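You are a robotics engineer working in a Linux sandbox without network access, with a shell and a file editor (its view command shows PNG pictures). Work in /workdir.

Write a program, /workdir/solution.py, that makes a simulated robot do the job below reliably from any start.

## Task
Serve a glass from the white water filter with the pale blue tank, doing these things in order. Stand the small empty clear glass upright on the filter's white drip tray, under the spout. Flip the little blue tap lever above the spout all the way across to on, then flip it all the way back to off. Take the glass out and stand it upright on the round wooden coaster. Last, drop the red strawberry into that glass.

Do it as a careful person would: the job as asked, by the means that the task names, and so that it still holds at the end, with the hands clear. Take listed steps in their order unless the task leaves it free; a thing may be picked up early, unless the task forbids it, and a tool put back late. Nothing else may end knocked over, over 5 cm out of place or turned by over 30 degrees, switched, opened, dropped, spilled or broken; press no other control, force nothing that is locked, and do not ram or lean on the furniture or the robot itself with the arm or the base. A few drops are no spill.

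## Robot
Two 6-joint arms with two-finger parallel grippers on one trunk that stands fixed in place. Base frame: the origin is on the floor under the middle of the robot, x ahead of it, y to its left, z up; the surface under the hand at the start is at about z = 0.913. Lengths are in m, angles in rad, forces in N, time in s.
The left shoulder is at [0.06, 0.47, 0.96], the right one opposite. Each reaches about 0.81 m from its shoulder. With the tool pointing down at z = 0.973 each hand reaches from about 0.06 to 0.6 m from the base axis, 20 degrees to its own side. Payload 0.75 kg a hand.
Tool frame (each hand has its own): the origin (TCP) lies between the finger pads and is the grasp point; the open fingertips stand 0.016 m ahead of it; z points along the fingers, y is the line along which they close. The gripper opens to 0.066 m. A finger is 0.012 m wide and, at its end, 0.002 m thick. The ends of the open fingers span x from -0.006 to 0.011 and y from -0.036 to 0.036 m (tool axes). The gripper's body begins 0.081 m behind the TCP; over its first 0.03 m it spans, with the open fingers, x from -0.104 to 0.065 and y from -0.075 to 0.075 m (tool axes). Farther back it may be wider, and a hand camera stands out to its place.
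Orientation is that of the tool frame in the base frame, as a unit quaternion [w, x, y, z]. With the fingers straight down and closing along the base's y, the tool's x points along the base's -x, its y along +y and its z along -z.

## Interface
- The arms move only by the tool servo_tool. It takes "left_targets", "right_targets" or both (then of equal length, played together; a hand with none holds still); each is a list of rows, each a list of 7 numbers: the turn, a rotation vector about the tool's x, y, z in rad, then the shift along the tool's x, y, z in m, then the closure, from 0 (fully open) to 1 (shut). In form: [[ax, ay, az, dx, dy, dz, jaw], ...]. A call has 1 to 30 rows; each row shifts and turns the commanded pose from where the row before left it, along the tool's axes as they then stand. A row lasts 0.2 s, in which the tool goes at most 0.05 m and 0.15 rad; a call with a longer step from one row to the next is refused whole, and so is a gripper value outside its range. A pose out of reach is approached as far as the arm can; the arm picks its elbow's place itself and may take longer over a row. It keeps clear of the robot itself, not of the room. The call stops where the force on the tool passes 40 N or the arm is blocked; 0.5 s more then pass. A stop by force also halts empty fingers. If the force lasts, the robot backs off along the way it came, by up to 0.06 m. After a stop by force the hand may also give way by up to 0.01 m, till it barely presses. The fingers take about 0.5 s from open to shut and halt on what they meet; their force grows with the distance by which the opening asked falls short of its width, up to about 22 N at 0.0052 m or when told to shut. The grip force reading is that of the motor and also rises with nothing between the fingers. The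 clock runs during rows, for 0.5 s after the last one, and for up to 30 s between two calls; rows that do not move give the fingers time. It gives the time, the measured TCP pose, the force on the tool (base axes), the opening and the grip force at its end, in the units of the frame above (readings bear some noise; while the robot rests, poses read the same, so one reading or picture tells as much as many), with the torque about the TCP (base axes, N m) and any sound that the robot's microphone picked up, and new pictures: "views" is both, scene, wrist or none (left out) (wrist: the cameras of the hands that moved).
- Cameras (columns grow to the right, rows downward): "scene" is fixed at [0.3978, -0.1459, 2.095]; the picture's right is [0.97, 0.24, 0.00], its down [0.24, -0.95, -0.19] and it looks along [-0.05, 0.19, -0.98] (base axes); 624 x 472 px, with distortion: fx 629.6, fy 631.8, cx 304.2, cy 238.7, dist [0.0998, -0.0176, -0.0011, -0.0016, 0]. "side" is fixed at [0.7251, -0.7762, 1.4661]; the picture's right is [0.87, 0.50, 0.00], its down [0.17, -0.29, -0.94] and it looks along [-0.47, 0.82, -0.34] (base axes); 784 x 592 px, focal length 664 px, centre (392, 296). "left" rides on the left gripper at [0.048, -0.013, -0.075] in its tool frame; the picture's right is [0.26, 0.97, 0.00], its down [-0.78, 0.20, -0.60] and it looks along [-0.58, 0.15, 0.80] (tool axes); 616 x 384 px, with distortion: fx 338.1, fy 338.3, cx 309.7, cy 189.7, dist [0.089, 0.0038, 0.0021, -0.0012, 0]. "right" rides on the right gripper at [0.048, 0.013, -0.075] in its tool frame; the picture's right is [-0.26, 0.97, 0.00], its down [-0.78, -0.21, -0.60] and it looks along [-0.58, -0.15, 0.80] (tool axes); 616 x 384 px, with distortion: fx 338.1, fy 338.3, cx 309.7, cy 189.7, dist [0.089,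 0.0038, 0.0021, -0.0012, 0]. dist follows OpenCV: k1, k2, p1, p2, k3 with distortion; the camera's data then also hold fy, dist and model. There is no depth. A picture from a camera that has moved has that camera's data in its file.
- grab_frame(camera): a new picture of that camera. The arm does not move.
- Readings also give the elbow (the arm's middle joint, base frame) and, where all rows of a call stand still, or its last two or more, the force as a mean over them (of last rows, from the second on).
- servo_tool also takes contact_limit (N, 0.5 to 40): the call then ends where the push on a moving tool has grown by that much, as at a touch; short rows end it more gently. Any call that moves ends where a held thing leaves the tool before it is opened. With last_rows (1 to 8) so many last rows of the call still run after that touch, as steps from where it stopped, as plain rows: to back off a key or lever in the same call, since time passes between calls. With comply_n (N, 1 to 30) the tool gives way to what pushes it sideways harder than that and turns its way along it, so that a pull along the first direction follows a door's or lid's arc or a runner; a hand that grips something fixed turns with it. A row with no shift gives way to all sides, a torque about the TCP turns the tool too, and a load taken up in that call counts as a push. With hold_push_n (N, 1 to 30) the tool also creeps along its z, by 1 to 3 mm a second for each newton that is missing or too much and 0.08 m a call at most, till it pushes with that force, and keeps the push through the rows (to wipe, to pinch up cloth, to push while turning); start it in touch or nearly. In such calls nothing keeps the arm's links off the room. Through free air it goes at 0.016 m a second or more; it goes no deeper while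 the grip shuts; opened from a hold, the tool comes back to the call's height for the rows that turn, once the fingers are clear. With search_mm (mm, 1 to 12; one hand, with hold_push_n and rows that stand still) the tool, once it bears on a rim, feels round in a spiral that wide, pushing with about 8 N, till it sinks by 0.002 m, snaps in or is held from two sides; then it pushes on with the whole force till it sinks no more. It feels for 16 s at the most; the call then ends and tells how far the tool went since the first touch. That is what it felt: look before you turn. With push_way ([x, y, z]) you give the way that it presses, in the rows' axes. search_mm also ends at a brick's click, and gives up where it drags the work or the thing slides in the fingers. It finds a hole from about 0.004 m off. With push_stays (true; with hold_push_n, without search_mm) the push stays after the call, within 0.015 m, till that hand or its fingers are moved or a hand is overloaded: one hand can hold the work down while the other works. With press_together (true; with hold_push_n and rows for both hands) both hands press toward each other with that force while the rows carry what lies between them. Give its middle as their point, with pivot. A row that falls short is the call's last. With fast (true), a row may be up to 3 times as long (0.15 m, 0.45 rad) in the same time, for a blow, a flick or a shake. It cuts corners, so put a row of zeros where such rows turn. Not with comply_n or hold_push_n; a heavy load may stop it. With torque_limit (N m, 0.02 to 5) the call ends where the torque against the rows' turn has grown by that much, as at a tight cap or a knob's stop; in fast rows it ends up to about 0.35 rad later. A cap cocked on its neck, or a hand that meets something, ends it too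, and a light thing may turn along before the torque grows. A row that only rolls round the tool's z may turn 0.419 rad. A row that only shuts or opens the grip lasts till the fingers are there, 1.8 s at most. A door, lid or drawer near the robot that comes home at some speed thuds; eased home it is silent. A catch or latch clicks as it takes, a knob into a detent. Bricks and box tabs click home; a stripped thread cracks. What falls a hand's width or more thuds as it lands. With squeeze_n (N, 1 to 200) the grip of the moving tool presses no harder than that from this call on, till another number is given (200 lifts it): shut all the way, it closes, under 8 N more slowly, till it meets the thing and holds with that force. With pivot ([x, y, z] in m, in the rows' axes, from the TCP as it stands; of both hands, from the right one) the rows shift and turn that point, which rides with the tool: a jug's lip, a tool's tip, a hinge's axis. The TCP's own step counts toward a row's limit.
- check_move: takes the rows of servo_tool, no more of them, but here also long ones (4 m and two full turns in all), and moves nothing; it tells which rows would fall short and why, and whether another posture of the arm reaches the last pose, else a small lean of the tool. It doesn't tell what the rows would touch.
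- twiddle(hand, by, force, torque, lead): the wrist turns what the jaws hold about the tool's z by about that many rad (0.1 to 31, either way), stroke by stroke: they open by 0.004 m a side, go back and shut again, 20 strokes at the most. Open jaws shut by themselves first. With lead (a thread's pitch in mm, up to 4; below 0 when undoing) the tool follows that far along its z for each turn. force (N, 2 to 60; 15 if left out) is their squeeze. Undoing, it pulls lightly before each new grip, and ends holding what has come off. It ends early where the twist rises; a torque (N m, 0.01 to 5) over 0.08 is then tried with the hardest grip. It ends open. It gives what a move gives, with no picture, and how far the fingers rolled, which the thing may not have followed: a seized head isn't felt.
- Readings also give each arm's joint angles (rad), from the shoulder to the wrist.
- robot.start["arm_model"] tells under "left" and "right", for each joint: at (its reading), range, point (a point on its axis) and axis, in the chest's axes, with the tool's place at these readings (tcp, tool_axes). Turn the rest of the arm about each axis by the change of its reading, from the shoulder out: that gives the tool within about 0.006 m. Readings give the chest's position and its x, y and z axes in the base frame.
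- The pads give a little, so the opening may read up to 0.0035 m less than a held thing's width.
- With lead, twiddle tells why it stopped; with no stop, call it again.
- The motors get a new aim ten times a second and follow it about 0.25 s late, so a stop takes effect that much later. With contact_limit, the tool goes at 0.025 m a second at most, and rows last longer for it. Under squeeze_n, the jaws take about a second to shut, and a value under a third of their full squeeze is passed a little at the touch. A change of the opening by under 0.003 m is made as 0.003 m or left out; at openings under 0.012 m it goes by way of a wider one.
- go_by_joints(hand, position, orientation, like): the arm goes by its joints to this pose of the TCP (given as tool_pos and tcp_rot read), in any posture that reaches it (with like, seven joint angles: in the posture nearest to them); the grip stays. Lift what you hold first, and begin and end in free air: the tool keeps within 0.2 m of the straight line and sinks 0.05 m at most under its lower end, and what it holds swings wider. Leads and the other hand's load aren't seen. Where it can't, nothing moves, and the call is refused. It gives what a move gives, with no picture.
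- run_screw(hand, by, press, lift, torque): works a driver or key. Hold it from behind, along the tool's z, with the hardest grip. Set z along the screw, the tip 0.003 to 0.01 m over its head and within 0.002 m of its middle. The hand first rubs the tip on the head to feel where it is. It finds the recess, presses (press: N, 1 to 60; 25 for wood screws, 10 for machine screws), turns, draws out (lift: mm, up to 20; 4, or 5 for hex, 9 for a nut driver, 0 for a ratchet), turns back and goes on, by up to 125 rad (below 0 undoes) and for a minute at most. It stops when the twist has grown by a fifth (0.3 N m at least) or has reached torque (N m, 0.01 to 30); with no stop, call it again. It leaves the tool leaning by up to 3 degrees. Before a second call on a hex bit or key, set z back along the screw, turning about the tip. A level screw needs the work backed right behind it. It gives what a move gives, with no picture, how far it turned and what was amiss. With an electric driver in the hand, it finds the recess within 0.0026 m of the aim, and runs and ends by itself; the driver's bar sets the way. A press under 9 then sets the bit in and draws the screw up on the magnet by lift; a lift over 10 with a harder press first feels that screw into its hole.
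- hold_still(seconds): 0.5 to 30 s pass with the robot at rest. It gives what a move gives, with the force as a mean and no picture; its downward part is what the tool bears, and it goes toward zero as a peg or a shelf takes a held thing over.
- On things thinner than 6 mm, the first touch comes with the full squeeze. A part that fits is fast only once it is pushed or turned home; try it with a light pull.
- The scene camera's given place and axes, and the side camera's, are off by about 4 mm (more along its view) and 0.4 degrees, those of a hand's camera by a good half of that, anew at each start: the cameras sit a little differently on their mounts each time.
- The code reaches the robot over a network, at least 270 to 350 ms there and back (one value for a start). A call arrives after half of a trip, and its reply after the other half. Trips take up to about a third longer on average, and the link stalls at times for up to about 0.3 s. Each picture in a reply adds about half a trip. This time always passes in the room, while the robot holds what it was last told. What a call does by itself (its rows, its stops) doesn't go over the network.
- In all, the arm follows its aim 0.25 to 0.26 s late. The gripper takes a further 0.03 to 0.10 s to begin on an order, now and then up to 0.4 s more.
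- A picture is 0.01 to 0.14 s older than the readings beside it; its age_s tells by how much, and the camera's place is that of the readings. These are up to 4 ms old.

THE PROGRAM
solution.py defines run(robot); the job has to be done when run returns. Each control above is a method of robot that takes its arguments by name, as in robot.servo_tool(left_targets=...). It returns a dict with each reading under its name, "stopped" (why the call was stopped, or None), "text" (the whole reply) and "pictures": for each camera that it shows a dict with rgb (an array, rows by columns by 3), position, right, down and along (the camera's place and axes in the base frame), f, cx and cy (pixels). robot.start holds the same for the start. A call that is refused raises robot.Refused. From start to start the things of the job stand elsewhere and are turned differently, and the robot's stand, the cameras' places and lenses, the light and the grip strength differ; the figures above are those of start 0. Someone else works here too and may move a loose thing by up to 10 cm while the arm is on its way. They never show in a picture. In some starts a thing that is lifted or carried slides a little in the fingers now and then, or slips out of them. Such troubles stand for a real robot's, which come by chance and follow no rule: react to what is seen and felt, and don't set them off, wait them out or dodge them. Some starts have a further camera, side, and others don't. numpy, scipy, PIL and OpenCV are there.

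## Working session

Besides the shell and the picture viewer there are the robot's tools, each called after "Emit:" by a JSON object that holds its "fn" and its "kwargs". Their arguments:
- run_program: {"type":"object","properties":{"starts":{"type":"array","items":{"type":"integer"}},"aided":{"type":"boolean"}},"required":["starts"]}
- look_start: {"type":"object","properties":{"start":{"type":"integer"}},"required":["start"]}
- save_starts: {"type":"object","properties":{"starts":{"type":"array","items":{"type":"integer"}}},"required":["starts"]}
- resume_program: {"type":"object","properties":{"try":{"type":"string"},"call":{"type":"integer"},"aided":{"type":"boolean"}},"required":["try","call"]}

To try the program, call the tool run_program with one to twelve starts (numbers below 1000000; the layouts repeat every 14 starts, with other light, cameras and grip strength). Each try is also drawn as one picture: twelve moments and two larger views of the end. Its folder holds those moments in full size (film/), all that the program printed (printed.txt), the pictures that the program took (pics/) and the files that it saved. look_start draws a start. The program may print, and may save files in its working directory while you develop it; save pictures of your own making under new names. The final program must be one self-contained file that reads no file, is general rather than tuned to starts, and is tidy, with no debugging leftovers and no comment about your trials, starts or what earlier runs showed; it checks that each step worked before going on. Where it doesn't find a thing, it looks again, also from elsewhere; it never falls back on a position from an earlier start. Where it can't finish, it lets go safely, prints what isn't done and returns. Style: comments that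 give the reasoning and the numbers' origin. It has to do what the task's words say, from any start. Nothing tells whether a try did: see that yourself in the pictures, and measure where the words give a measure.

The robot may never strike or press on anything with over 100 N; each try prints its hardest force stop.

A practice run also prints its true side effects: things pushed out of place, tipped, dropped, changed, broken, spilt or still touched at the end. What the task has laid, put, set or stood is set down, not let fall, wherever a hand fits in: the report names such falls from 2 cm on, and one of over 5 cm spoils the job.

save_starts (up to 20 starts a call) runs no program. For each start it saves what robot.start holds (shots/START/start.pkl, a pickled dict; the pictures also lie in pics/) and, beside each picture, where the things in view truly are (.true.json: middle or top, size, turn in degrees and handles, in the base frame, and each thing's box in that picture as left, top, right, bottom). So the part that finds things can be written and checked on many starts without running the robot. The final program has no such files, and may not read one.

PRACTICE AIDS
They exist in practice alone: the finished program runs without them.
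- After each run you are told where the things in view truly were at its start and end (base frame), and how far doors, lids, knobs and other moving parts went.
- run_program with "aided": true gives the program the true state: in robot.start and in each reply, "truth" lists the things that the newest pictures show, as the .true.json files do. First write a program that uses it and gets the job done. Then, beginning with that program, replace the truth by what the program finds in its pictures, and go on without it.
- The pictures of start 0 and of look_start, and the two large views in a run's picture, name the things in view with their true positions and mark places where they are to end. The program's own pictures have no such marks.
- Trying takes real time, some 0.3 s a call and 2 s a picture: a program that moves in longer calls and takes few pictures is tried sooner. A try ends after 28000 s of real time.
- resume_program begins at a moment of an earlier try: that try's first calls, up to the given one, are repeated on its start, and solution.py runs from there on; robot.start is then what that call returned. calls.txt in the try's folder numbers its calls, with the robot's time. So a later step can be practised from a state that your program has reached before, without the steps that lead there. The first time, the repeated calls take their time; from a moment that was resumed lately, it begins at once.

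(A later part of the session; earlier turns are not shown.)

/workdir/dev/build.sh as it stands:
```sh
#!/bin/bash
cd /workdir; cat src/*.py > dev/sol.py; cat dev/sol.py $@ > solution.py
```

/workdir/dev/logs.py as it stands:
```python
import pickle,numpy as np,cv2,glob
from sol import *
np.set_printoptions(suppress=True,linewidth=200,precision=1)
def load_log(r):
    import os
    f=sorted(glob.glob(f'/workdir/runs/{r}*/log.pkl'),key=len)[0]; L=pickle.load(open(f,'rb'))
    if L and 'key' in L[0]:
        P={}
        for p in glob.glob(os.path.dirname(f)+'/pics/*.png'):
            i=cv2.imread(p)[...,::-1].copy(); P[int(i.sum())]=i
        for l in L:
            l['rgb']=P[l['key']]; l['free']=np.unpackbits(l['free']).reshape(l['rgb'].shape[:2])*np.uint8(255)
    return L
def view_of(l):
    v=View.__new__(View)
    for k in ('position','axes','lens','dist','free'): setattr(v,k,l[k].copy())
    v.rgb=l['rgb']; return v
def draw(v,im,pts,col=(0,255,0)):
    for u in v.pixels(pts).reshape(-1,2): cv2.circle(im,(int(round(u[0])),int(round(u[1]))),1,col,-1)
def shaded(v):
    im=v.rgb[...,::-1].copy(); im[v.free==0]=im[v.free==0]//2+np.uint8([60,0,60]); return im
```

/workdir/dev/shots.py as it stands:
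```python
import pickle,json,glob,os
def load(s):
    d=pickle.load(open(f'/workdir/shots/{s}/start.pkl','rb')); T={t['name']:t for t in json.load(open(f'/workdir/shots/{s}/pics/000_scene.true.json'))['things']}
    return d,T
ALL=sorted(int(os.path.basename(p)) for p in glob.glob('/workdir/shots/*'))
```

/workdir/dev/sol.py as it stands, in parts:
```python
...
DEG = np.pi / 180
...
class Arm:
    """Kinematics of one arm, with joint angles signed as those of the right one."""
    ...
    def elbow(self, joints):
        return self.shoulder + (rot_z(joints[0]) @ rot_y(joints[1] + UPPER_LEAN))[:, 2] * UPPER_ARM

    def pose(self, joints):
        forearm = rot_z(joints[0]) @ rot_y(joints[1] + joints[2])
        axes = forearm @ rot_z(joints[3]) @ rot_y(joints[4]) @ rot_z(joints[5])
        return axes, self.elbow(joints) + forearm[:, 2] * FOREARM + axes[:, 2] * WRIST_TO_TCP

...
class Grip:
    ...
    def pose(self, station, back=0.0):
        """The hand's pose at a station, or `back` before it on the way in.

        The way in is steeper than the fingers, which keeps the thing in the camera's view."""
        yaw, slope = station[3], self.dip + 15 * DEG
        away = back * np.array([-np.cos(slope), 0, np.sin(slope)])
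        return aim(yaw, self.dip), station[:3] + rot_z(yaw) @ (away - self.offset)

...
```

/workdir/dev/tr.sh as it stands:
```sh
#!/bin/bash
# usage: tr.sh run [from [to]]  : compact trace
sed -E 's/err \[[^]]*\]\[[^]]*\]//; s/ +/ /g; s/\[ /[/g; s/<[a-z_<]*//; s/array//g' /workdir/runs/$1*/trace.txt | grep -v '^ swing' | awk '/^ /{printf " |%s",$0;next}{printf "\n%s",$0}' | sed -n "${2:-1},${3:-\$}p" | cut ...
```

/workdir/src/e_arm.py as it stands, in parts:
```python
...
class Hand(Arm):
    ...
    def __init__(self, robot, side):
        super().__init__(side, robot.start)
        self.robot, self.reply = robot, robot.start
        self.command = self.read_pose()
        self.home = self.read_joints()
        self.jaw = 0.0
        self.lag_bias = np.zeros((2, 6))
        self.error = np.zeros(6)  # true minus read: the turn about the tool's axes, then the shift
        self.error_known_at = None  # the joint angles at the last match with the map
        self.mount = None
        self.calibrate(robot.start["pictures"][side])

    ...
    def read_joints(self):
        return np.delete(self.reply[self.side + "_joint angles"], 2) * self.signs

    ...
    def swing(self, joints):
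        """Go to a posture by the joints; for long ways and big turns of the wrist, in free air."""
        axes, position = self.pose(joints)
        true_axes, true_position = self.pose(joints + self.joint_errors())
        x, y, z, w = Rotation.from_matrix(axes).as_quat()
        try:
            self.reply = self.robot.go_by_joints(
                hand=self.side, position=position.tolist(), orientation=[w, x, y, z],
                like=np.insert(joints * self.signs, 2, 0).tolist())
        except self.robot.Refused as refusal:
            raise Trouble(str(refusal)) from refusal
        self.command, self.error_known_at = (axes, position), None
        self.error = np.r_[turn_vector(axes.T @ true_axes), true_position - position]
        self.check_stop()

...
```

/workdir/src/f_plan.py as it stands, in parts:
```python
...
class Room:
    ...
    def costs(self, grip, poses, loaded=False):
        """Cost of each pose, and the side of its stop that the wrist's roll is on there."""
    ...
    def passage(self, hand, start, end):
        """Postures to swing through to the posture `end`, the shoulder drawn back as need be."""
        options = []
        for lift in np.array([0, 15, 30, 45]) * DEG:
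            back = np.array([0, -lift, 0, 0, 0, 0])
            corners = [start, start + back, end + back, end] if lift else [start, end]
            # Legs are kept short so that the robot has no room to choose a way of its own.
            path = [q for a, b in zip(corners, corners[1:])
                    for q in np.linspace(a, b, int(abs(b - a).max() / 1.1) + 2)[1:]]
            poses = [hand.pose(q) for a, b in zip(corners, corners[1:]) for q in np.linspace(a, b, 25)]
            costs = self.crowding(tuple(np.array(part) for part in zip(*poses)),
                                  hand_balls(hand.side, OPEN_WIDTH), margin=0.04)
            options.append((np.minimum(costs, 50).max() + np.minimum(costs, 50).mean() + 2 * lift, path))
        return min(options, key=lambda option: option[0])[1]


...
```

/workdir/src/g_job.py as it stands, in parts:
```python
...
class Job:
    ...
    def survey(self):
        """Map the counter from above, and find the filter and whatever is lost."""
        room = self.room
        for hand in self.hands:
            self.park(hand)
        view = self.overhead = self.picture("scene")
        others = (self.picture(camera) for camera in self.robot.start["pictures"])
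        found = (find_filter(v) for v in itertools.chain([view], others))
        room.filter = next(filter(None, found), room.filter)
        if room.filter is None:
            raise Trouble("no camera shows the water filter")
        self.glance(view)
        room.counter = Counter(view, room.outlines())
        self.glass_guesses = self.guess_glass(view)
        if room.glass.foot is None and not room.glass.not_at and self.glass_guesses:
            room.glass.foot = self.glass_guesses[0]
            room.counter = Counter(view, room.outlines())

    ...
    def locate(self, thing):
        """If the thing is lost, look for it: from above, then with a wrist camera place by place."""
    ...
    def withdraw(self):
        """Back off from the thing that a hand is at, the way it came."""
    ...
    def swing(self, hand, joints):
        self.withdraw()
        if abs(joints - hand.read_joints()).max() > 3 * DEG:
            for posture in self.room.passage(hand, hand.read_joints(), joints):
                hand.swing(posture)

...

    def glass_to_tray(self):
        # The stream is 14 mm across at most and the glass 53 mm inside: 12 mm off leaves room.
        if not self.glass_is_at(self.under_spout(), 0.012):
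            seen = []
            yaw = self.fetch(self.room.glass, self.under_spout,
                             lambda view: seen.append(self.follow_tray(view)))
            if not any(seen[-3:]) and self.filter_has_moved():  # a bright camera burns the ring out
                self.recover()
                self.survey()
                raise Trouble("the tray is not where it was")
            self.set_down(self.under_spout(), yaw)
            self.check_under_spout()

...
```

Emit:
{"fn": "run_program", "kwargs": {"starts": [136,154,155], "aided": true}}

```text
start 136: the program ran to its end; ended at 298 s after 152 calls; force stops 0; side effects: none; picture: runs/036_start136/film.png
truly, at the start (base frame, m): juice glass middle [0.458, -0.045, 0.956], turned -61.0 degrees; water filter stand top [0.5, 0.1, 0.929], turned -90.0 degrees; water filter tap middle [0.524, 0.1, 1.094], turned to -0.0 degrees (shut 0.0, open 38.0); coaster middle [0.311, -0.151, 0.916], turned -133.0 degrees; strawberry middle [0.332, -0.041, 0.93], turned 137.0 degrees; lemon half middle [0.4, -0.65, 0.931], turned -90.0 degrees; batter jug middle [0.59, 0.394, 0.973], turned -120.0 degrees; orange half middle [0.4, -0.75, 0.931], turned -90.0 degrees; water pitcher middle [0.614, -0.337, 0.998], turned -110.0 degrees; grounds cup middle [0.62, -0.5, 0.938], turned -90.0 degrees; teaspoon middle [0.608, -0.62, 0.918], turned -82.0 degrees
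truly, at the end (base frame, m): juice glass middle [0.31, -0.149, 0.962], turned -70.0 degrees; water filter stand top [0.498, 0.094, 0.929], turned -89.0 degrees; water filter tap middle [0.522, 0.095, 1.094], turned to 0.0 degrees (shut 0.0, open 38.0); coaster middle [0.311, -0.151, 0.916], turned -133.0 degrees; strawberry middle [0.305, -0.154, 0.945], turned 154.0 degrees; lemon half middle [0.4, -0.65, 0.931], turned -90.0 degrees; batter jug middle [0.59, 0.394, 0.973], turned -120.0 degrees; orange half middle [0.4, -0.75, 0.931], turned -90.0 degrees; water pitcher middle [0.614, -0.337, 0.998], turned -110.0 degrees; grounds cup middle [0.62, -0.5, 0.938], turned -90.0 degrees; teaspoon middle [0.608, -0.62, 0.918], turned -82.0 degrees
truly, parts that move: water filter tap turns from 0 (shut) to 38 (open) degrees: -0 at the start, -0 to 38 on the way, 0 at the end; waffle iron switch turns from 0 (shut) to 38 (open) degrees: 0 at the start, 0 to 0 on the way, 0 at the end; waffle iron lid turns from 0 (shut) to 100 (open) degrees: -0 at the start, -0 to -0 on the way, -0 at the end
FAULT glass_gone
Trying to drop the strawberry into the glass: the glass is not where it was.
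Trying to drop the strawberry into the glass: it found no way there; nothing moved.
Done.

start 154: the program ran to its end; ended at 336 s after 173 calls; force stops 0; side effects: none; picture: runs/036_start154/film.png
truly, at the start (base frame, m): juice glass middle [0.467, 0.016, 0.956], turned -62.0 degrees; water filter stand top [0.5, 0.2, 0.929], turned -90.0 degrees; water filter tap middle [0.524, 0.2, 1.094], turned to -0.0 degrees (shut 0.0, open 38.0); coaster middle [0.311, -0.142, 0.916], turned -33.0 degrees; strawberry middle [0.302, 0.034, 0.93], turned -139.0 degrees; lemon half middle [0.4, -0.55, 0.931], turned -90.0 degrees; orange half middle [0.4, -0.65, 0.931], turned -90.0 degrees; batter jug middle [0.59, 0.494, 0.973], turned -120.0 degrees; orange half middle [0.4, -0.75, 0.931], turned -90.0 degrees; grounds cup middle [0.62, -0.4, 0.938], turned -90.0 degrees; teaspoon middle [0.608, -0.52, 0.918], turned -82.0 degrees; filter tank middle [0.633, 0.2, 1.158], turned -90.0 degrees; water pitcher middle [0.614, -0.237, 0.998], turned -110.0 degrees; mug middle [0.579, -0.743, 0.961], turned -130.0 degrees; coffee bean jar middle [0.67, -0.61, 0.973], turned -90.0 degrees
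truly, at the end (base frame, m): juice glass middle [0.311, -0.141, 0.962], turned -52.0 degrees; water filter stand top [0.499, 0.2, 0.929], turned -90.0 degrees; water filter tap middle [0.523, 0.2, 1.094], turned to -0.0 degrees (shut 0.0, open 38.0); coaster middle [0.311, -0.142, 0.916], turned -33.0 degrees; strawberry middle [0.314, -0.138, 0.942], turned -101.0 degrees; lemon half middle [0.4, -0.55, 0.931], turned -90.0 degrees; orange half middle [0.4, -0.65, 0.931], turned -90.0 degrees; batter jug middle [0.59, 0.494, 0.973], turned -120.0 degrees; orange half middle [0.4, -0.75, 0.931], turned -90.0 degrees; grounds cup middle [0.62, -0.4, 0.938], turned -90.0 degrees; teaspoon middle [0.608, -0.52, 0.918], turned -82.0 degrees; water pitcher middle [0.614, -0.237, 0.998], turned -110.0 degrees; filter tank middle [0.633, 0.2, 1.158], turned -90.0 degrees; mug middle [0.579, -0.743, 0.961], turned -130.0 degrees; coffee bean jar middle [0.67, -0.61, 0.973], turned -90.0 degrees; water filter middle [0.569, 0.2, 0.998], turned -90.0 degrees
truly, parts that move: water filter tap turns from 0 (shut) to 38 (open) degrees: -0 at the start, -0 to 37.9 on the way, -0 at the end; waffle iron switch turns from 0 (shut) to 38 (open) degrees: 0 at the start, 0 to 0 on the way, 0 at the end; waffle iron lid turns from 0 (shut) to 100 (open) degrees: -0 at the start, -0 to -0 on the way, -0 at the end
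FAULT glass_gone
Trying to drop the strawberry into the glass: the glass is not where it was.
Done.

start 155: the program ran to its end; ended at 392 s after 201 calls; force stops 0; side effects: none; picture: runs/036_start155/film.png
truly, at the start (base frame, m): juice glass middle [0.529, 0.116, 0.956], turned -54.0 degrees; water filter stand top [0.5, 0.3, 0.929], turned -90.0 degrees; water filter tap middle [0.524, 0.3, 1.094], turned to -0.0 degrees (shut 0.0, open 38.0); coaster middle [0.415, -0.057, 0.916], turned -24.0 degrees; strawberry middle [0.326, 0.101, 0.93], turned -105.0 degrees; lemon half middle [0.4, -0.45, 0.931], turned -90.0 degrees; orange half middle [0.4, -0.55, 0.931], turned -90.0 degrees; orange half middle [0.4, -0.65, 0.931], turned -90.0 degrees; filter tank middle [0.633, 0.3, 1.158], turned -90.0 degrees; batter jug middle [0.59, 0.594, 0.973], turned -120.0 degrees; mug middle [0.579, -0.643, 0.961], turned -130.0 degrees; teaspoon middle [0.608, -0.42, 0.918], turned -82.0 degrees; water filter middle [0.57, 0.3, 0.998], turned -90.0 degrees; coffee bean jar middle [0.67, -0.51, 0.973], turned -90.0 degrees; grounds cup middle [0.62, -0.3, 0.938], turned -90.0 degrees; waffle iron switch middle [0.684, 0.489, 0.935], turned to 0.0 degrees (shut 0.0, open 38.0)
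truly, at the end (base frame, m): juice glass middle [0.415, -0.051, 0.962], turned -80.0 degrees; water filter stand top [0.499, 0.301, 0.929], turned -90.0 degrees; water filter tap middle [0.523, 0.3, 1.094], turned to 0.1 degrees (shut 0.0, open 38.0); coaster middle [0.415, -0.057, 0.916], turned -24.0 degrees; strawberry middle [0.422, -0.051, 0.944], turned 177.0 degrees; lemon half middle [0.4, -0.45, 0.931], turned -90.0 degrees; orange half middle [0.4, -0.55, 0.931], turned -90.0 degrees; orange half middle [0.4, -0.65, 0.931], turned -90.0 degrees; filter tank middle [0.632, 0.3, 1.158], turned -90.0 degrees; batter jug middle [0.59, 0.594, 0.973], turned -120.0 degrees; mug middle [0.579, -0.643, 0.961], turned -130.0 degrees; water filter middle [0.569, 0.3, 0.998], turned -90.0 degrees; teaspoon middle [0.608, -0.42, 0.918], turned -82.0 degrees; coffee bean jar middle [0.67, -0.51, 0.973], turned -90.0 degrees; grounds cup middle [0.62, -0.3, 0.938], turned -90.0 degrees; waffle iron switch middle [0.684, 0.489, 0.935], turned to 0.0 degrees (shut 0.0, open 38.0)
truly, parts that move: water filter tap turns from 0 (shut) to 38 (open) degrees: -0 at the start, -0 to 38 on the way, 0.1 at the end; waffle iron switch turns from 0 (shut) to 38 (open) degrees: 0 at the start, 0 to 0 on the way, 0 at the end; soda maker head slides from 0 (shut) to 83 (open) mm: 0 at the start, 0 to 0 on the way, 0 at the end; waffle iron lid turns from 0 (shut) to 100 (open) degrees: -0 at the start, -0 to -0 on the way, -0 at the end
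FAULT glass_gone
Trying to drop the strawberry into the glass: stopped in row 1 (right hand): the held thing left the tool; the commanded pose is now the measured one.
Trying to drop the strawberry into the glass: the glass is not where it was.
Trying to drop the strawberry into the glass: the glass has slid in the fingers.
Done.
```

```bash
cd /workdir; W=170 dev/tr.sh 036_start136 | grep -A12 "TROUBLE the glass is not" | tail -3;  W=170 dev/tr.sh 036_start136 | grep -B5 -A4 "found no way"; grep -B4 -A3 "found no way" runs/036_start136/trace.txt | cut -c1-150; echo; W=170 dev/tr.sh 036_start155 | grep -B6 -A5 "held thing left";  W=170 dev/tr.sh 036_start155 | grep -B16 -A4 "has slid"
```

```text
#68 go_with_load r t216 p [324 -34 938] miss [-1.5 -0. 0.1] 0.4 F7 w26.2/3 
#69 go_with_load r t218 p [326 -34 932] miss [-0.3 -0.3 -1.1] 0.6 F5 w26.2/3 
#70 set_down r t224 p [279 -35 1032] miss [-0.5 -0.2 0.2] 0.6 F7 w65.9/0  | strawberry [-2.4 -1.7] [(0.84, 3)]
#69 go_with_load r t218 p [326 -34 932] miss [-0.3 -0.3 -1.1] 0.6 F5 w26.2/3 
#70 set_down r t224 p [279 -35 1032] miss [-0.5 -0.2 0.2] 0.6 F7 w65.9/0  | strawberry [-2.4 -1.7] [(0.84, 3)]
SURVEY [498.1 100. 0. ] 1.2 [('coaster', ([308., -144., 913.])), ('strawberry', ([327.5, -35.9, 913. ]))]
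#71 locate l t236 p [384 -9 1103] F16 w65.9/0  | glass [-70. 28.4] [(0.55, 76), (0.28, 144)]
PICK glass right 30 -10 [308. -143.7 919. ]
TROUBLE it found no way there; nothing moved
PICK strawberry right 50 -10 [327.5 -35.9 913. ]
#72 come_near r t250 p [270 -25 1050] F4 w65.9/0  | strawberry [0.2 0.2] [(0.85, 1), (0.3, 103)]
#73 close_in r t254 p [288 -29 1011] miss [-0.1 0.2 -0.6] 0.6 F6 w51.8/0  | strawberry [0.2 0.2] [(0.83, 1), (0.25, 112)]
#74 close_in r t257 p [301 -31 979] miss [-2.3 0. -1.3] 0.2 F7 w51.8/0  | strawberry [0.2 0.2] [(0.84, 0), (0.31, 96)]
PICK glass right 30 -10 [ 308.  -143.7  919. ]
  swing l [-22   0  84 -31  80 -50]
  swing l [  0 -19  91   0 109   0]
  swing r [  0 -50  91   0 109   0]
TROUBLE it found no way there; nothing moved
PICK strawberry right 50 -10 [327.5 -35.9 913. ]
  swing r [  0 -35  91   0 109   0]
  swing r [ 40 -14  80 -20  98 -45]

#48 close_in r t169 p [297 77 982] miss [-0.4 2.2 1.9] 0.4 F14 w51.9/0  | strawberry [0.4 0.4] [(0.82, 1), (0.25, 213)]
#49 close_in r t172 p [308 80 951] miss [0. -1.3 -3.8] 0.6 F9 w51.9/0  | strawberry [0.2 0.2] [(0.85, 0), (0.25, 223)]
#50 close_in r t173 p [318 86 936] miss [1.6 -0.3 1.1] 0.3 F24 w51.9/0  | strawberry [-0.3 -0.3] [(0.85, 1), (0.25, 247)]
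#51 pick r t176 p [319 88 936] F21 w27.8/2 
CARRY [409.5 -70.5 1001. ] 30
#52 go_with_load r t178 p [318 87 965] miss [-1. -1. -5.5] 0.5 F10 w27.0/0 
TROUBLE stopped in row 1 (right hand): the held thing left the tool; the commanded pose is now the measured one
#53 recover r t187 p [277 64 1081] miss [-1. 1.1 11.8] 1.4 F11 w65.8/0  | strawberry [-17.1 21.2] [(0.73, 27), (0.25, 206)]
PICK strawberry right 50 90 [302.9 108.9 913. ]
#54 come_near r t198 p [310 55 1028] F26 w65.8/0  | strawberry [0.9 0.9] [(0.77, 1), (0.25, 231)]
#55 close_in r t201 p [303 69 1012] miss [-1.2 -0.8 0.1] 0.7 F8 w51.6/0  | strawberry [-0.6 0.2] [(0.74, 1), (0.25, 231)]
#56 close_in r t204 p [304 84 978] miss [0.5 -1.1 -1.9] 0.6 F19 w51.6/0  | strawberry [0.2 0.2] [(0.74, 1), (0.25, 239)]
#87 go_with_load r t272 NOMATCH p [305 105 934] miss [0.5 -0.4 1.5] 0.2 F10 w28.4/4 
#88 set_down r t278 p [308 59 1035] miss [3.3 -0.1 1.2] 0.5 F8 w66.1/0  | strawberry [0.4 -3.8] [(0.75, 4)]
SURVEY [495.3 288.2 0. ] 0.1 [('coaster', ([410., -70., 913.])), ('strawberry', ([305.2, 106.8, 913. ]))]
#89 locate l t295 p [481 63 1095] F6 w66.1/0  | glass [-70.2 30.1] [(0.67, 76), (0.32, 104)]
PICK glass left 30 -90 [409.4 -70.3 919. ]
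#90 come_near l t299 p [413 22 1053] F22 w66.1/0  | glass [0.1 -0.3] [(0.76, 0), (0.35, 53)]
#91 close_in l t301 p [411 1 1053] miss [1.4 0.4 3.4] 0.3 F18 w66.1/0  | glass [-0.2 0.7] [(0.73, 1), (0.45, 48)]
#92 close_in l t304 p [411 -18 1033] miss [2.2 -0.3 2.5] 0.5 F19 w66.1/0  | glass [0.7 -0.4] [(0.71, 1), (0.55, 42)]
#93 close_in l t306 p [410 -34 1016] miss [-0.5 1. 1.7] 0.2 F18 w66.1/0  | glass [-0.2 -0.1] [(0.71, 0), (0.45, 39)]
#94 close_in l t308 p [410 -47 1001] miss [0.6 -0.2 -0.3] 0.5 F19 w66.1/0  | glass [0.1 -0.7] [(0.71, 1), (0.37, 31)]
#95 close_in l t311 p [410 -59 992] miss [0. -0.6 0.7] 0.2 F19 w66.1/0  | glass [-1.1 0.1] [(0.74, 1), (0.33, 28)]
#96 close_in l t313 p [408 -68 983] miss [-0.9 -0.5 0.6] 0.4 F20 w66.1/0  | glass [-0.5 -0.3] [(0.7, 1), (0.19, 63)]
#97 pick l t316 p [408 -68 983] F16 w53.1/31  | hold 0.82 [2.4 0. -63.1] foot [407.9 -70.8 919.6]
CARRY [410. -70. 919.] -90
#98 go_with_load l t318 p [407 -66 998] miss [-0.8 2.1 -8.7] 0.8 F9 w54.8/0  | hold 0.77 [1.7 0. -74.8] foot [407. -67. 923.] | coaster [-1. -0.3] [(0.91, 1)]
#99 go_with_load l t320 p [409 -65 1013] miss [2.4 0.4 -5.1] 0.9 F12 w54.5/27  | hold 0.71 [1.8 0.7 -83.6] foot [409.2 -65.9 929.6] | coaster [0.9 0.2] [(0.9, 1)]
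TROUBLE the glass has slid in the fingers
#100 go_with_load l t322 p [412 -65 1008] miss [3.2 -0.5 0.7] 0.6 F26 w54.5/28  | hold 0.75 [1.5 -0.4 -83. ] foot [411.3 -65.2 925.3]
#101 go_with_load l t324 p [411 -65 1002] miss [1.6 -0.6 4.2] 0.8 F11 w54.5/27  | hold 0.74 [-0.4 -0.8 -82.9] foot [410.8 -65.5 919.2]
#102 set_down l t329 p [406 13 1082] miss [-4.6 1.4 5.9] 1.2 F20 w66.1/0  | glass [0.6 0.7] [(0.78, 1), (0.36, 43)]
PICK strawberry right 50 90 [305.2 106.8 913. ]
```

```bash
cd /workdir; grep -l "no way\|refus" runs/0*/trace.txt runs/0*/printed.txt; cat runs/0[23]*/trace.txt | grep "swing . \[ *0 " | sed 's/  */ /g' | sort | uniq -c | sort -k1 -n -r | head -20; cd dev; python3 - <<'E'
from logs import *
from shots import *
d,T=load(136); print(np.array(d['arm_model']['right']['range'])/DEG)
a=Arm('right',d)
for s in (-19,-35,-50,-65):
    q=np.array([0,s,91,0,109,0])*DEG; A,p=a.pose(q); print(s,p*1e3,A[:,2],a.elbow(q)*1e3)
E
```

```text
runs/036_start136/trace.txt
runs/036_start136/printed.txt
    172  swing l [ 0 -34 91 0 109 0]
    163  swing r [ 0 -19 91 0 109 0]
    155  swing l [ 0 -19 91 0 109 0]
     94  swing r [ 0 -34 91 0 109 0]
     19  swing r [ 0 -35 91 0 109 0]
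     17  swing l [ 0 -35 91 0 109 0]
      7  swing l [ 0 -49 91 0 109 0]
      4  swing l [ 0 -5 109 -67 60 -87]
      4  swing l [ 0 -12 100 -33 85 -43]
      2  swing l [ 0 -12 100 -33 84 -43]
      1  swing r [ 0 -50 91 0 109 0]
      1  swing r [ 0 -35 91 0 109 -1]
      1  swing r [ 0 -33 91 0 109 0]
      1  swing r [ 0 -24 121 58 88 64]
      1  swing r [ 0 -24 120 58 89 65]
      1  swing r [ 0 -24 120 58 89 64]
      1  swing r [ 0 -23 117 58 91 66]
      1  swing r [ 0 -20 99 19 97 49]
      1  swing l [ 0 -34 91 0 109 1]
      1  swing l [ 0 -33 91 0 109 1]
[[-175.  175.]
 [-104.   70.]
 [   0.    0.]
 [   2.  178.]
 [-175.  175.]
 [-105.  126.]
 [-175.  175.]]
-19 [ 300.6 -470.  1156.2] [-0.  0. -1.] [  18.8 -470.  1263.2]
-35 [ 237.3 -470.  1214.9] [ 0.3  0.  -1. ] [ -63.1 -470.  1240.1]
-50 [ 165.3 -470.  1252.1] [ 0.5  0.  -0.9] [-131.3 -470.  1198.7]
-65 [  86.2 -470.  1269.4] [ 0.7  0.  -0.7] [-186.5 -470.  1141. ]
```

```bash
cd /workdir; python3 - <<'E'
p='src/g_job.py'; s=open(p).read()
old='''        room = self.room
        self.locate(room.coaster)
        # The coaster's'''
new='''        room = self.room
        self.locate(room.coaster)
        self.locate(room.glass)
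        # The coaster's'''
assert old in s; s=s.replace(old,new)
old='''    def glass_to_tray(self):
'''
new='''    def glass_to_tray(self):
        self.locate(self.room.glass)
'''
assert old in s; s=s.replace(old,new)
old='''        self.withdraw()
        self.locate(thing)
        self.glance'''
new='''        self.withdraw()
        self.glance'''
assert old in s; s=s.replace(old,new)
open(p,'w').write(s)
p='src/e_arm.py'; s=open(p).read()
old='''        except self.robot.Refused as refusal:
'''
new='''        except self.robot.Refused as refusal:
            self.barred.append(joints)
'''
assert old in s; s=s.replace(old,new)
old='''        self.jaw = 0.0
'''
new='''        self.barred = []  # postures to which the robot has found no way
        self.jaw = 0.0
'''
assert old in s; s=s.replace(old,new)
open(p,'w').write(s)
p='src/f_plan.py'; s=open(p).read()
old='''            options.append((np.minimum(costs, 50).max() + np.minimum(costs, 50).mean() + 2 * lift, path))
'''
new='''            costs = np.minimum(costs, 50)
            barred = any(abs(q - other).max() < 3 * DEG for q in path for other in hand.barred)
            options.append((costs.max() + costs.mean() + 2 * lift + 20 * barred, path))
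'''
assert old in s; s=s.replace(old,new)
open(p,'w').write(s)
E
cat > dev/x2.py <<'E'

def run(robot):
    job=Job(robot)
    for h in job.hands:
        for first in (True,False):
            for lift in (15,25,30,35,45):
                try:
                    h.swing(h.home-np.array([0,lift,0,0,0,0])*DEG); r='ok'
                except Trouble as t: r=str(t)
                print(h.side,first,lift,r,np.round(h.read_joints()/DEG))
                if first: h.swing(h.home)
            h.swing(h.home)
E
dev/build.sh dev/x2.py
```

```text
(no output)
```

Emit:
{"fn": "run_program", "kwargs": {"starts": [136], "aided": true}}

```text
start 136: the program ran to its end; ended at 41 s after 34 calls; force stops 0; side effects: none; picture: runs/037_start136/film.png
truly, at the start (base frame, m): juice glass middle [0.458, -0.045, 0.956], turned -61.0 degrees; water filter stand top [0.5, 0.1, 0.929], turned -90.0 degrees; water filter tap middle [0.524, 0.1, 1.094], turned to -0.0 degrees (shut 0.0, open 38.0); coaster middle [0.311, -0.151, 0.916], turned -133.0 degrees; strawberry middle [0.332, -0.041, 0.93], turned 137.0 degrees; lemon half middle [0.4, -0.65, 0.931], turned -90.0 degrees; batter jug middle [0.59, 0.394, 0.973], turned -120.0 degrees; orange half middle [0.4, -0.75, 0.931], turned -90.0 degrees; water pitcher middle [0.614, -0.337, 0.998], turned -110.0 degrees; grounds cup middle [0.62, -0.5, 0.938], turned -90.0 degrees; teaspoon middle [0.608, -0.62, 0.918], turned -82.0 degrees
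truly, at the end (base frame, m): juice glass middle [0.458, -0.045, 0.956], turned -61.0 degrees; water filter stand top [0.5, 0.1, 0.929], turned -90.0 degrees; water filter tap middle [0.524, 0.1, 1.094], turned to -0.0 degrees (shut 0.0, open 38.0); coaster middle [0.311, -0.151, 0.916], turned -133.0 degrees; strawberry middle [0.332, -0.041, 0.93], turned 137.0 degrees; lemon half middle [0.4, -0.65, 0.931], turned -90.0 degrees; batter jug middle [0.59, 0.394, 0.973], turned -120.0 degrees; orange half middle [0.4, -0.75, 0.931], turned -90.0 degrees; water pitcher middle [0.614, -0.337, 0.998], turned -110.0 degrees; grounds cup middle [0.62, -0.5, 0.938], turned -90.0 degrees; teaspoon middle [0.608, -0.62, 0.918], turned -82.0 degrees
truly, parts that move: water filter tap turns from 0 (shut) to 38 (open) degrees: -0 at the start, -0 to -0 on the way, -0 at the end
left True 15 ok [ -0. -33.  91.  -0. 109.  -0.]
left True 25 ok [  0. -44.  91.  -0. 109.   0.]
left True 30 it found no way there; nothing moved [  0. -19.  91.  -0. 109.   0.]
left True 35 it found no way there; nothing moved [  0. -19.  91.  -0. 109.   0.]
left True 45 it found no way there; nothing moved [  0. -19.  91.  -0. 109.   0.]
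left False 15 ok [ -0. -33.  91.   0. 109.  -0.]
left False 25 ok [  1. -44.  91.  -1. 109.   1.]
left False 30 ok [  3. -49.  91.  -2. 109.   3.]
left False 35 ok [ -1. -54.  91.   0. 109.  -1.]
left False 45 ok [  0. -64.  91.  -0. 109.   0.]
right True 15 ok [ -0. -33.  91.   0. 109.  -0.]
right True 25 ok [  1. -43.  90.  -0. 109.   0.]
right True 30 it found no way there; nothing moved [  0. -20.  91.   0. 109.  -0.]
right True 35 it found no way there; nothing moved [  0. -19.  91.   0. 109.  -0.]
right True 45 it found no way there; nothing moved [  0. -19.  91.   0. 109.  -0.]
right False 15 ok [  0. -33.  91.   0. 109.  -0.]
right False 25 ok [ -1. -44.  91.   1. 109.  -1.]
right False 30 ok [ -1. -49.  91.   1. 109.  -1.]
right False 35 ok [  1. -54.  91.   0. 109.   0.]
right False 45 ok [  0. -64.  91.   0. 109.  -0.]
```

```bash
cd /workdir && ls dev src && cat dev/build.sh && wc -l src/*.py
```

```text
dev:
E0.npy
build.sh
cast.npy
dev_list.py
dev_side.py
e1.py
e2.py
e3.py
e4.py
e5.py
e6.py
e7.py
faults.py
fing.npz
fing.py
fing2.py
fing3.py
fit.py
fit2.py
g1.py
geo.py
gg0.pkl
gg1.pkl
gl
gl_set.py
glq0.pkl
glq1.pkl
glr0.pkl
glr1.pkl
hy.pkl
hy2.pkl
lev_stats.sh
lib0.py
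logs.py
lv.pkl
lv_set.py
mont.py
near_015_start7.pkl
near_015_start8.pkl
o1.txt
o2.txt
ov0.pkl
ov1.pkl
reg.py
see.py
shots.py
sol.py
t_ag.py
t_cal.py
t_cast.py
t_cl.py
t_clear.py
t_co.py
t_co2.py
t_ex.py
t_f.py
t_far.py
t_g.py
t_gg.py
t_gl.py
t_gl2.py
t_gl3.py
t_gl4.py
t_gl5.py
t_gl6.py
t_gl7.py
t_gl8.py
t_h.py
t_jo.py
t_lev.py
t_lg.py
t_lg2.py
t_lg3.py
t_lv.py
t_lv2.py
t_lv3.py
t_near.py
t_out.py
t_ov.py
t_ov2.py
t_plan.py
t_reach.py
t_reg.py
t_rim.py
t_scene.py
t_scene2.py
t_scene3.py
t_sv.py
t_ts.py
t_w.py
t_w2.py
t_w3.py
t_wb.py
t_wd.py
tr.sh
trace.py
vis0.py
x0.py
x1.py
x2.py
x_tray.py

src:
a_head.py
b_view.py
c_find.py
d_counter.py
e_arm.py
f_plan.py
g_job.py
#!/bin/bash
cd /workdir; cat src/*.py > dev/sol.py; cat dev/sol.py $@ > solution.py
  100 src/a_head.py
  114 src/b_view.py
  203 src/c_find.py
   97 src/d_counter.py
  328 src/e_arm.py
  223 src/f_plan.py
  670 src/g_job.py
 1735 total
```

```bash
cd /workdir && cat src/f_plan.py
```

```text
# ---------------------------------------------------------------------------------- planning

def hand_balls(side, width):
    """Balls that fill the hand, as rows of x, y, z and radius in the tool frame; fingertips first."""
    finger = np.array([[3, 3, 9, 7], [2, 8, -10, 12], [11, 13, -35, 12], [-15, 16, -35, 13],
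                       [13, 22, -62, 18], [-20, 22, -62, 18]]) / 1000 + (0, width / 2, 0, 0)
    fingers = np.stack([finger, finger * (1, -1, 1, 1)], 1).reshape(-1, 4)
    rail = [[x, y, -102, 24] for x in (-14, 8) for y in (-54, 0, 54)]
    camera = [[53, -14 if side == "left" else 14, -82, 12]]
    housing = [[-88, y, -117, 26] for y in (-10, 10)] + [[-55, 0, -118, 18]]
    wrist = [[0, 0, -150, 36], [0, 0, -200, 36]]
    return np.vstack([fingers, np.array(rail + camera + housing + wrist) / 1000])


def box_gap(points, low, high):
    out = np.maximum(np.array(low) - points, points - np.array(high))
    return np.linalg.norm(np.maximum(out, 0), axis=-1) + np.minimum(out.max(-1), 0)


def cylinder_gap(points, foot, radius, height):
    out = np.stack([np.linalg.norm(points[..., :2] - foot[:2], axis=-1) - radius,
                    points[..., 2] - foot[2] - height], -1)
    return np.linalg.norm(np.maximum(out, 0), axis=-1) + np.minimum(out.max(-1), 0)


class Thing:
    """A loose, round thing.  `foot` is the middle of its underside, or None while it is lost."""

    def __init__(self, name, radius, height, shape=cylinder, colour=None):
        self.name, self.radius, self.height = name, radius, height
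        self.shape, self.colour = shape, colour
        self.foot = None
        self.seen_at = None  # where it was last held or clearly seen
        self.not_at = []  # places where a wrist camera has looked for it in vain
        self.tried_from = []  # hands and yaws of the attempts to get at it

    def was_seen_at(self, place):
        return self.seen_at is not None and apart(place, self.seen_at) < 0.008

    def lose(self):
        self.not_at.append(self.foot)
        self.foot = None

    def outline(self, foot=None):
        return self.shape(self.foot if foot is None else foot, self.radius, self.height)

    def balls(self):
        """Balls that about fill it, with its foot as the origin."""
        small = 0.012
        centres = [ring(6) * (self.radius - small) + UP * z for z in (small, self.height - small)]
        return np.c_[np.vstack(centres), np.full(12, small)]


class Grip:
    """A way of holding a thing.  Its stations are the place of the thing's foot and the hand's yaw."""

    def __init__(self, hand, thing, dip, offset, opening):
        """`offset` leads from the TCP to the foot: ahead, to the left and up."""
        self.hand, self.thing, self.dip, self.opening = hand, thing, dip, opening
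        self.offset = np.array(offset, float)
        self.taken_from = None
        self.unseen = 0  # pictures in a row that did not show how the thing sits in the hand

    def pose(self, station, back=0.0):
        """The hand's pose at a station, or `back` before it on the way in.

        The way in is steeper than the fingers, which keeps the thing in the camera's view."""
        yaw, slope = station[3], self.dip + 15 * DEG
        away = back * np.array([-np.cos(slope), 0, np.sin(slope)])
        return aim(yaw, self.dip), station[:3] + rot_z(yaw) @ (away - self.offset)

    def station(self):
        """The station at which the hand truly is."""
        axes, position = self.hand.true_pose()
        yaw = np.arctan2(axes[0, 1], -axes[1, 1])
        return np.r_[position + axes @ aim(0, self.dip).T @ self.offset, yaw]

    def holds_at(self, foot):
        """Take note of where the thing truly sits in the hand."""
        axes, position = self.hand.true_pose()
        self.offset = aim(0, self.dip) @ axes.T @ (foot - position)

    def load(self):
        balls = self.thing.balls()
        return np.c_[(balls[:, :3] + self.offset) @ aim(0, self.dip), balls[:, 3]]


class Room:
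    """What is known to stand on the counter, and how near a hand would come to it."""

    CLUTTER_TOP = COUNTER_Z + 0.19  # heights are not seen from above: take that of a tall jug
    WAY_IN = 0.13  # a hand is steered by its camera from this far before a thing

    def __init__(self):
        self.filter = self.counter = None
        self.glass = Thing("glass", GLASS_R, GLASS_H)
        self.coaster = Thing("coaster", COASTER_R, COASTER_Z - COUNTER_Z, colour=woodiness)
        self.berry = Thing("strawberry", BERRY_R, BERRY_H, ellipsoid, redness)

    def things(self, but=None):
        return [t for t in (self.glass, self.coaster, self.berry) if t.foot is not None and t.name != but]

    def outlines(self):
        tank = self.filter.to_room(cylinder(TANK_FOOT, TANK_R, TANK_H))
        return [tank, *map(self.filter.corners, FILTER_BOXES), *(t.outline() for t in self.things())]

    def hide_spout(self, view):
        """Mark the spout as hiding what is behind it, with 1.5 mm to spare on every side."""
        for part in ("spout", "nozzle"):
            low, high = FILTER_BOXES[part]
            view.hide(self.filter.to_room(box_corners(np.add(low, -0.0015), np.add(high, 0.0015))), 2)

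    def tray_gap(self, points):
        """How far points lie beside the filter's foot, as seen from above."""
        low, high = FILTER_BOXES["tray"]
        return box_gap(self.filter.to_own(points)[..., :2], low[:2], high[:2])

    def support(self, points):
        """The height of what a thing would stand on at these points."""
        level = np.where(self.tray_gap(points) < 0, TRAY_Z, COUNTER_Z)
        if self.coaster.foot is None:
            return level
        on_coaster = np.linalg.norm((points - self.coaster.foot)[..., :2], axis=-1) < COASTER_R
        return np.where(on_coaster, COASTER_Z, level)

    def free_spots(self, thing):
        """Places on the bare counter, within reach of both hands, where a thing may be put by."""
        spots = lattice((330, -210, 0), (505, 210, 0), 35) + UP * COUNTER_Z
        gaps = [self.tray_gap(spots)] + [self.counter.grid.value(gap, spots) - 0.015
                                         for gap in (self.counter.clutter_gap, self.counter.edge_gap)]
        gaps += [cylinder_gap(spots, t.foot, t.radius, t.height) for t in self.things(thing.name)]
        return list(spots[np.min(gaps, axis=0) > GLASS_R + 0.02])

    def bears_glass(self, place):
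        """Whether the glass would stand level here, well away from any edge."""
        return (np.ptp(self.support(place + ring(24) * (GLASS_BASE_R + 0.008))) == 0
                and self.counter.grid.value(self.counter.edge_gap, place) > 0.05)

    # ------------------------------------------------------------------------------ costs

    def crowding(self, poses, balls, but=None, low_balls=0, margin=0.0):
        """Cost of each pose for coming near things; infinite where a ball would touch one.

        The first `low_balls` are meant to come close to what they are over."""
        axes, positions = poses
        centres, radii = positions[:, None] + np.einsum("nij,bj->nbi", axes, balls[:, :3]), balls[:, 3]
        own = self.filter.to_own(centres)
        gaps = [(box_gap(own, *box), 0.022, part == "tray")
                for part, box in FILTER_BOXES.items() if part != but]
        gaps += [(cylinder_gap(centres, t.foot, t.radius, t.height), 0.03, t is self.coaster)
                 for t in self.things(but)]
        gaps += [(cylinder_gap(own, TANK_FOOT, TANK_R, TANK_H), 0.022, False),
                 (centres[..., 2] - COUNTER_Z, 0.025, True)]
        cost = 0
        for gap, wanted, flat in gaps:
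            gap = (gap - radii)[:, low_balls if flat else 0:].min(1)
            cost = cost + np.where(gap < 0.003, np.inf, 3 * ramp(gap, wanted + margin, 0) ** 2)
        # The clutter's outlines are too wide rather than too narrow, so they only cost.
        beside = self.counter.grid.value(self.counter.clutter_gap, centres)
        gap = (np.hypot(beside, np.maximum(centres[..., 2] - self.CLUTTER_TOP, 0)) - radii).min(1)
        return cost + 12 * ramp(gap, 0.04 + margin, -0.03) ** 2

    def costs(self, grip, poses, loaded=False):
        """Cost of each pose, and the side of its stop that the wrist's roll is on there."""
        poses = tuple(np.array(part) for part in zip(*poses))
        load = grip.load() if loaded else np.zeros((0, 4))
        balls = np.vstack([load, hand_balls(grip.hand.side, grip.opening)])
        joints = grip.hand.joints_for(*poses)
        return (grip.hand.strain(joints) + self.crowding(poses, balls, grip.thing.name, len(load) + 4),
                np.sign(joints[:, 5]))

    def ways_in(self, grip, foot, yaws=np.arange(-100, 101, 10) * DEG):
        """The yaws from which the grip can be brought to a place, as (cost, yaw, side), best first."""
        backs = 0, 0.03, 0.07, self.WAY_IN
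        poses = [grip.pose(np.r_[foot, yaw], back) for yaw in yaws for back in backs]
        costs, sides = (a.reshape(len(yaws), -1) for a in self.costs(grip, poses))
        costs = np.where(np.ptp(sides, axis=1) == 0, costs.max(1), np.inf)
        # A new attempt should see the thing from another side.
        costs += [0.6 * grip.thing.tried_from.count((grip.hand.side, yaw)) for yaw in yaws]
        return sorted(way for way in zip(costs, yaws, sides[:, 0]) if way[0] < np.inf)

    def route(self, grip, start, end):
        """The cheapest way to carry between stations, straight or by a corner: (cost, stations)."""
        rises = (0, 0.03, 0.06) if abs(end[2] - start[2]) > 0.03 else (0,)
        best = np.inf, None
        for shift in itertools.product((0, -0.05, -0.1, -0.16, 0.05, 0.1), (0, -0.07, 0.07), rises, [0]):
            corners = np.array([start, (start + end) / 2 + shift, end])
            lengths = np.linalg.norm(np.diff(corners, axis=0) * (1, 1, 1, 0.15), axis=1)
            if 3 * lengths.sum() >= best[0]:
                continue
            path = np.vstack([np.linspace(a, b, int(length / 0.012) + 2)[1:]
                              for a, b, length in zip(corners, corners[1:], lengths)])
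            costs, sides = self.costs(grip, [grip.pose(station) for station in path], True)
            cost = 3 * lengths.sum() + costs.max() / 2 + costs.mean()
            if cost < best[0] and np.ptp(sides) == 0:
                best = cost, path
        return best

    def passage(self, hand, start, end):
        """Postures to swing through to the posture `end`, the shoulder drawn back as need be."""
        options = []
        for lift in np.array([0, 15, 30, 45]) * DEG:
            back = np.array([0, -lift, 0, 0, 0, 0])
            corners = [start, start + back, end + back, end] if lift else [start, end]
            # Legs are kept short so that the robot has no room to choose a way of its own.
            path = [q for a, b in zip(corners, corners[1:])
                    for q in np.linspace(a, b, int(abs(b - a).max() / 1.1) + 2)[1:]]
            poses = [hand.pose(q) for a, b in zip(corners, corners[1:]) for q in np.linspace(a, b, 25)]
            costs = self.crowding(tuple(np.array(part) for part in zip(*poses)),
                                  hand_balls(hand.side, OPEN_WIDTH), margin=0.04)
            costs = np.minimum(costs, 50)
            barred = any(abs(q - other).max() < 3 * DEG for q in path for other in hand.barred)
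            options.append((costs.max() + costs.mean() + 2 * lift + 20 * barred, path))
        return min(options, key=lambda option: option[0])[1]


def pairings(here, there):
    """Pairs of ways in that the wrist can join without passing its stop, as (cost, yaw, yaw)."""
    return sorted((cost_a + cost_b + 0.2 * abs(yaw_a - yaw_b), yaw_a, yaw_b)
                  for cost_a, yaw_a, side_a in here for cost_b, yaw_b, side_b in there
                  if side_a == side_b)
```

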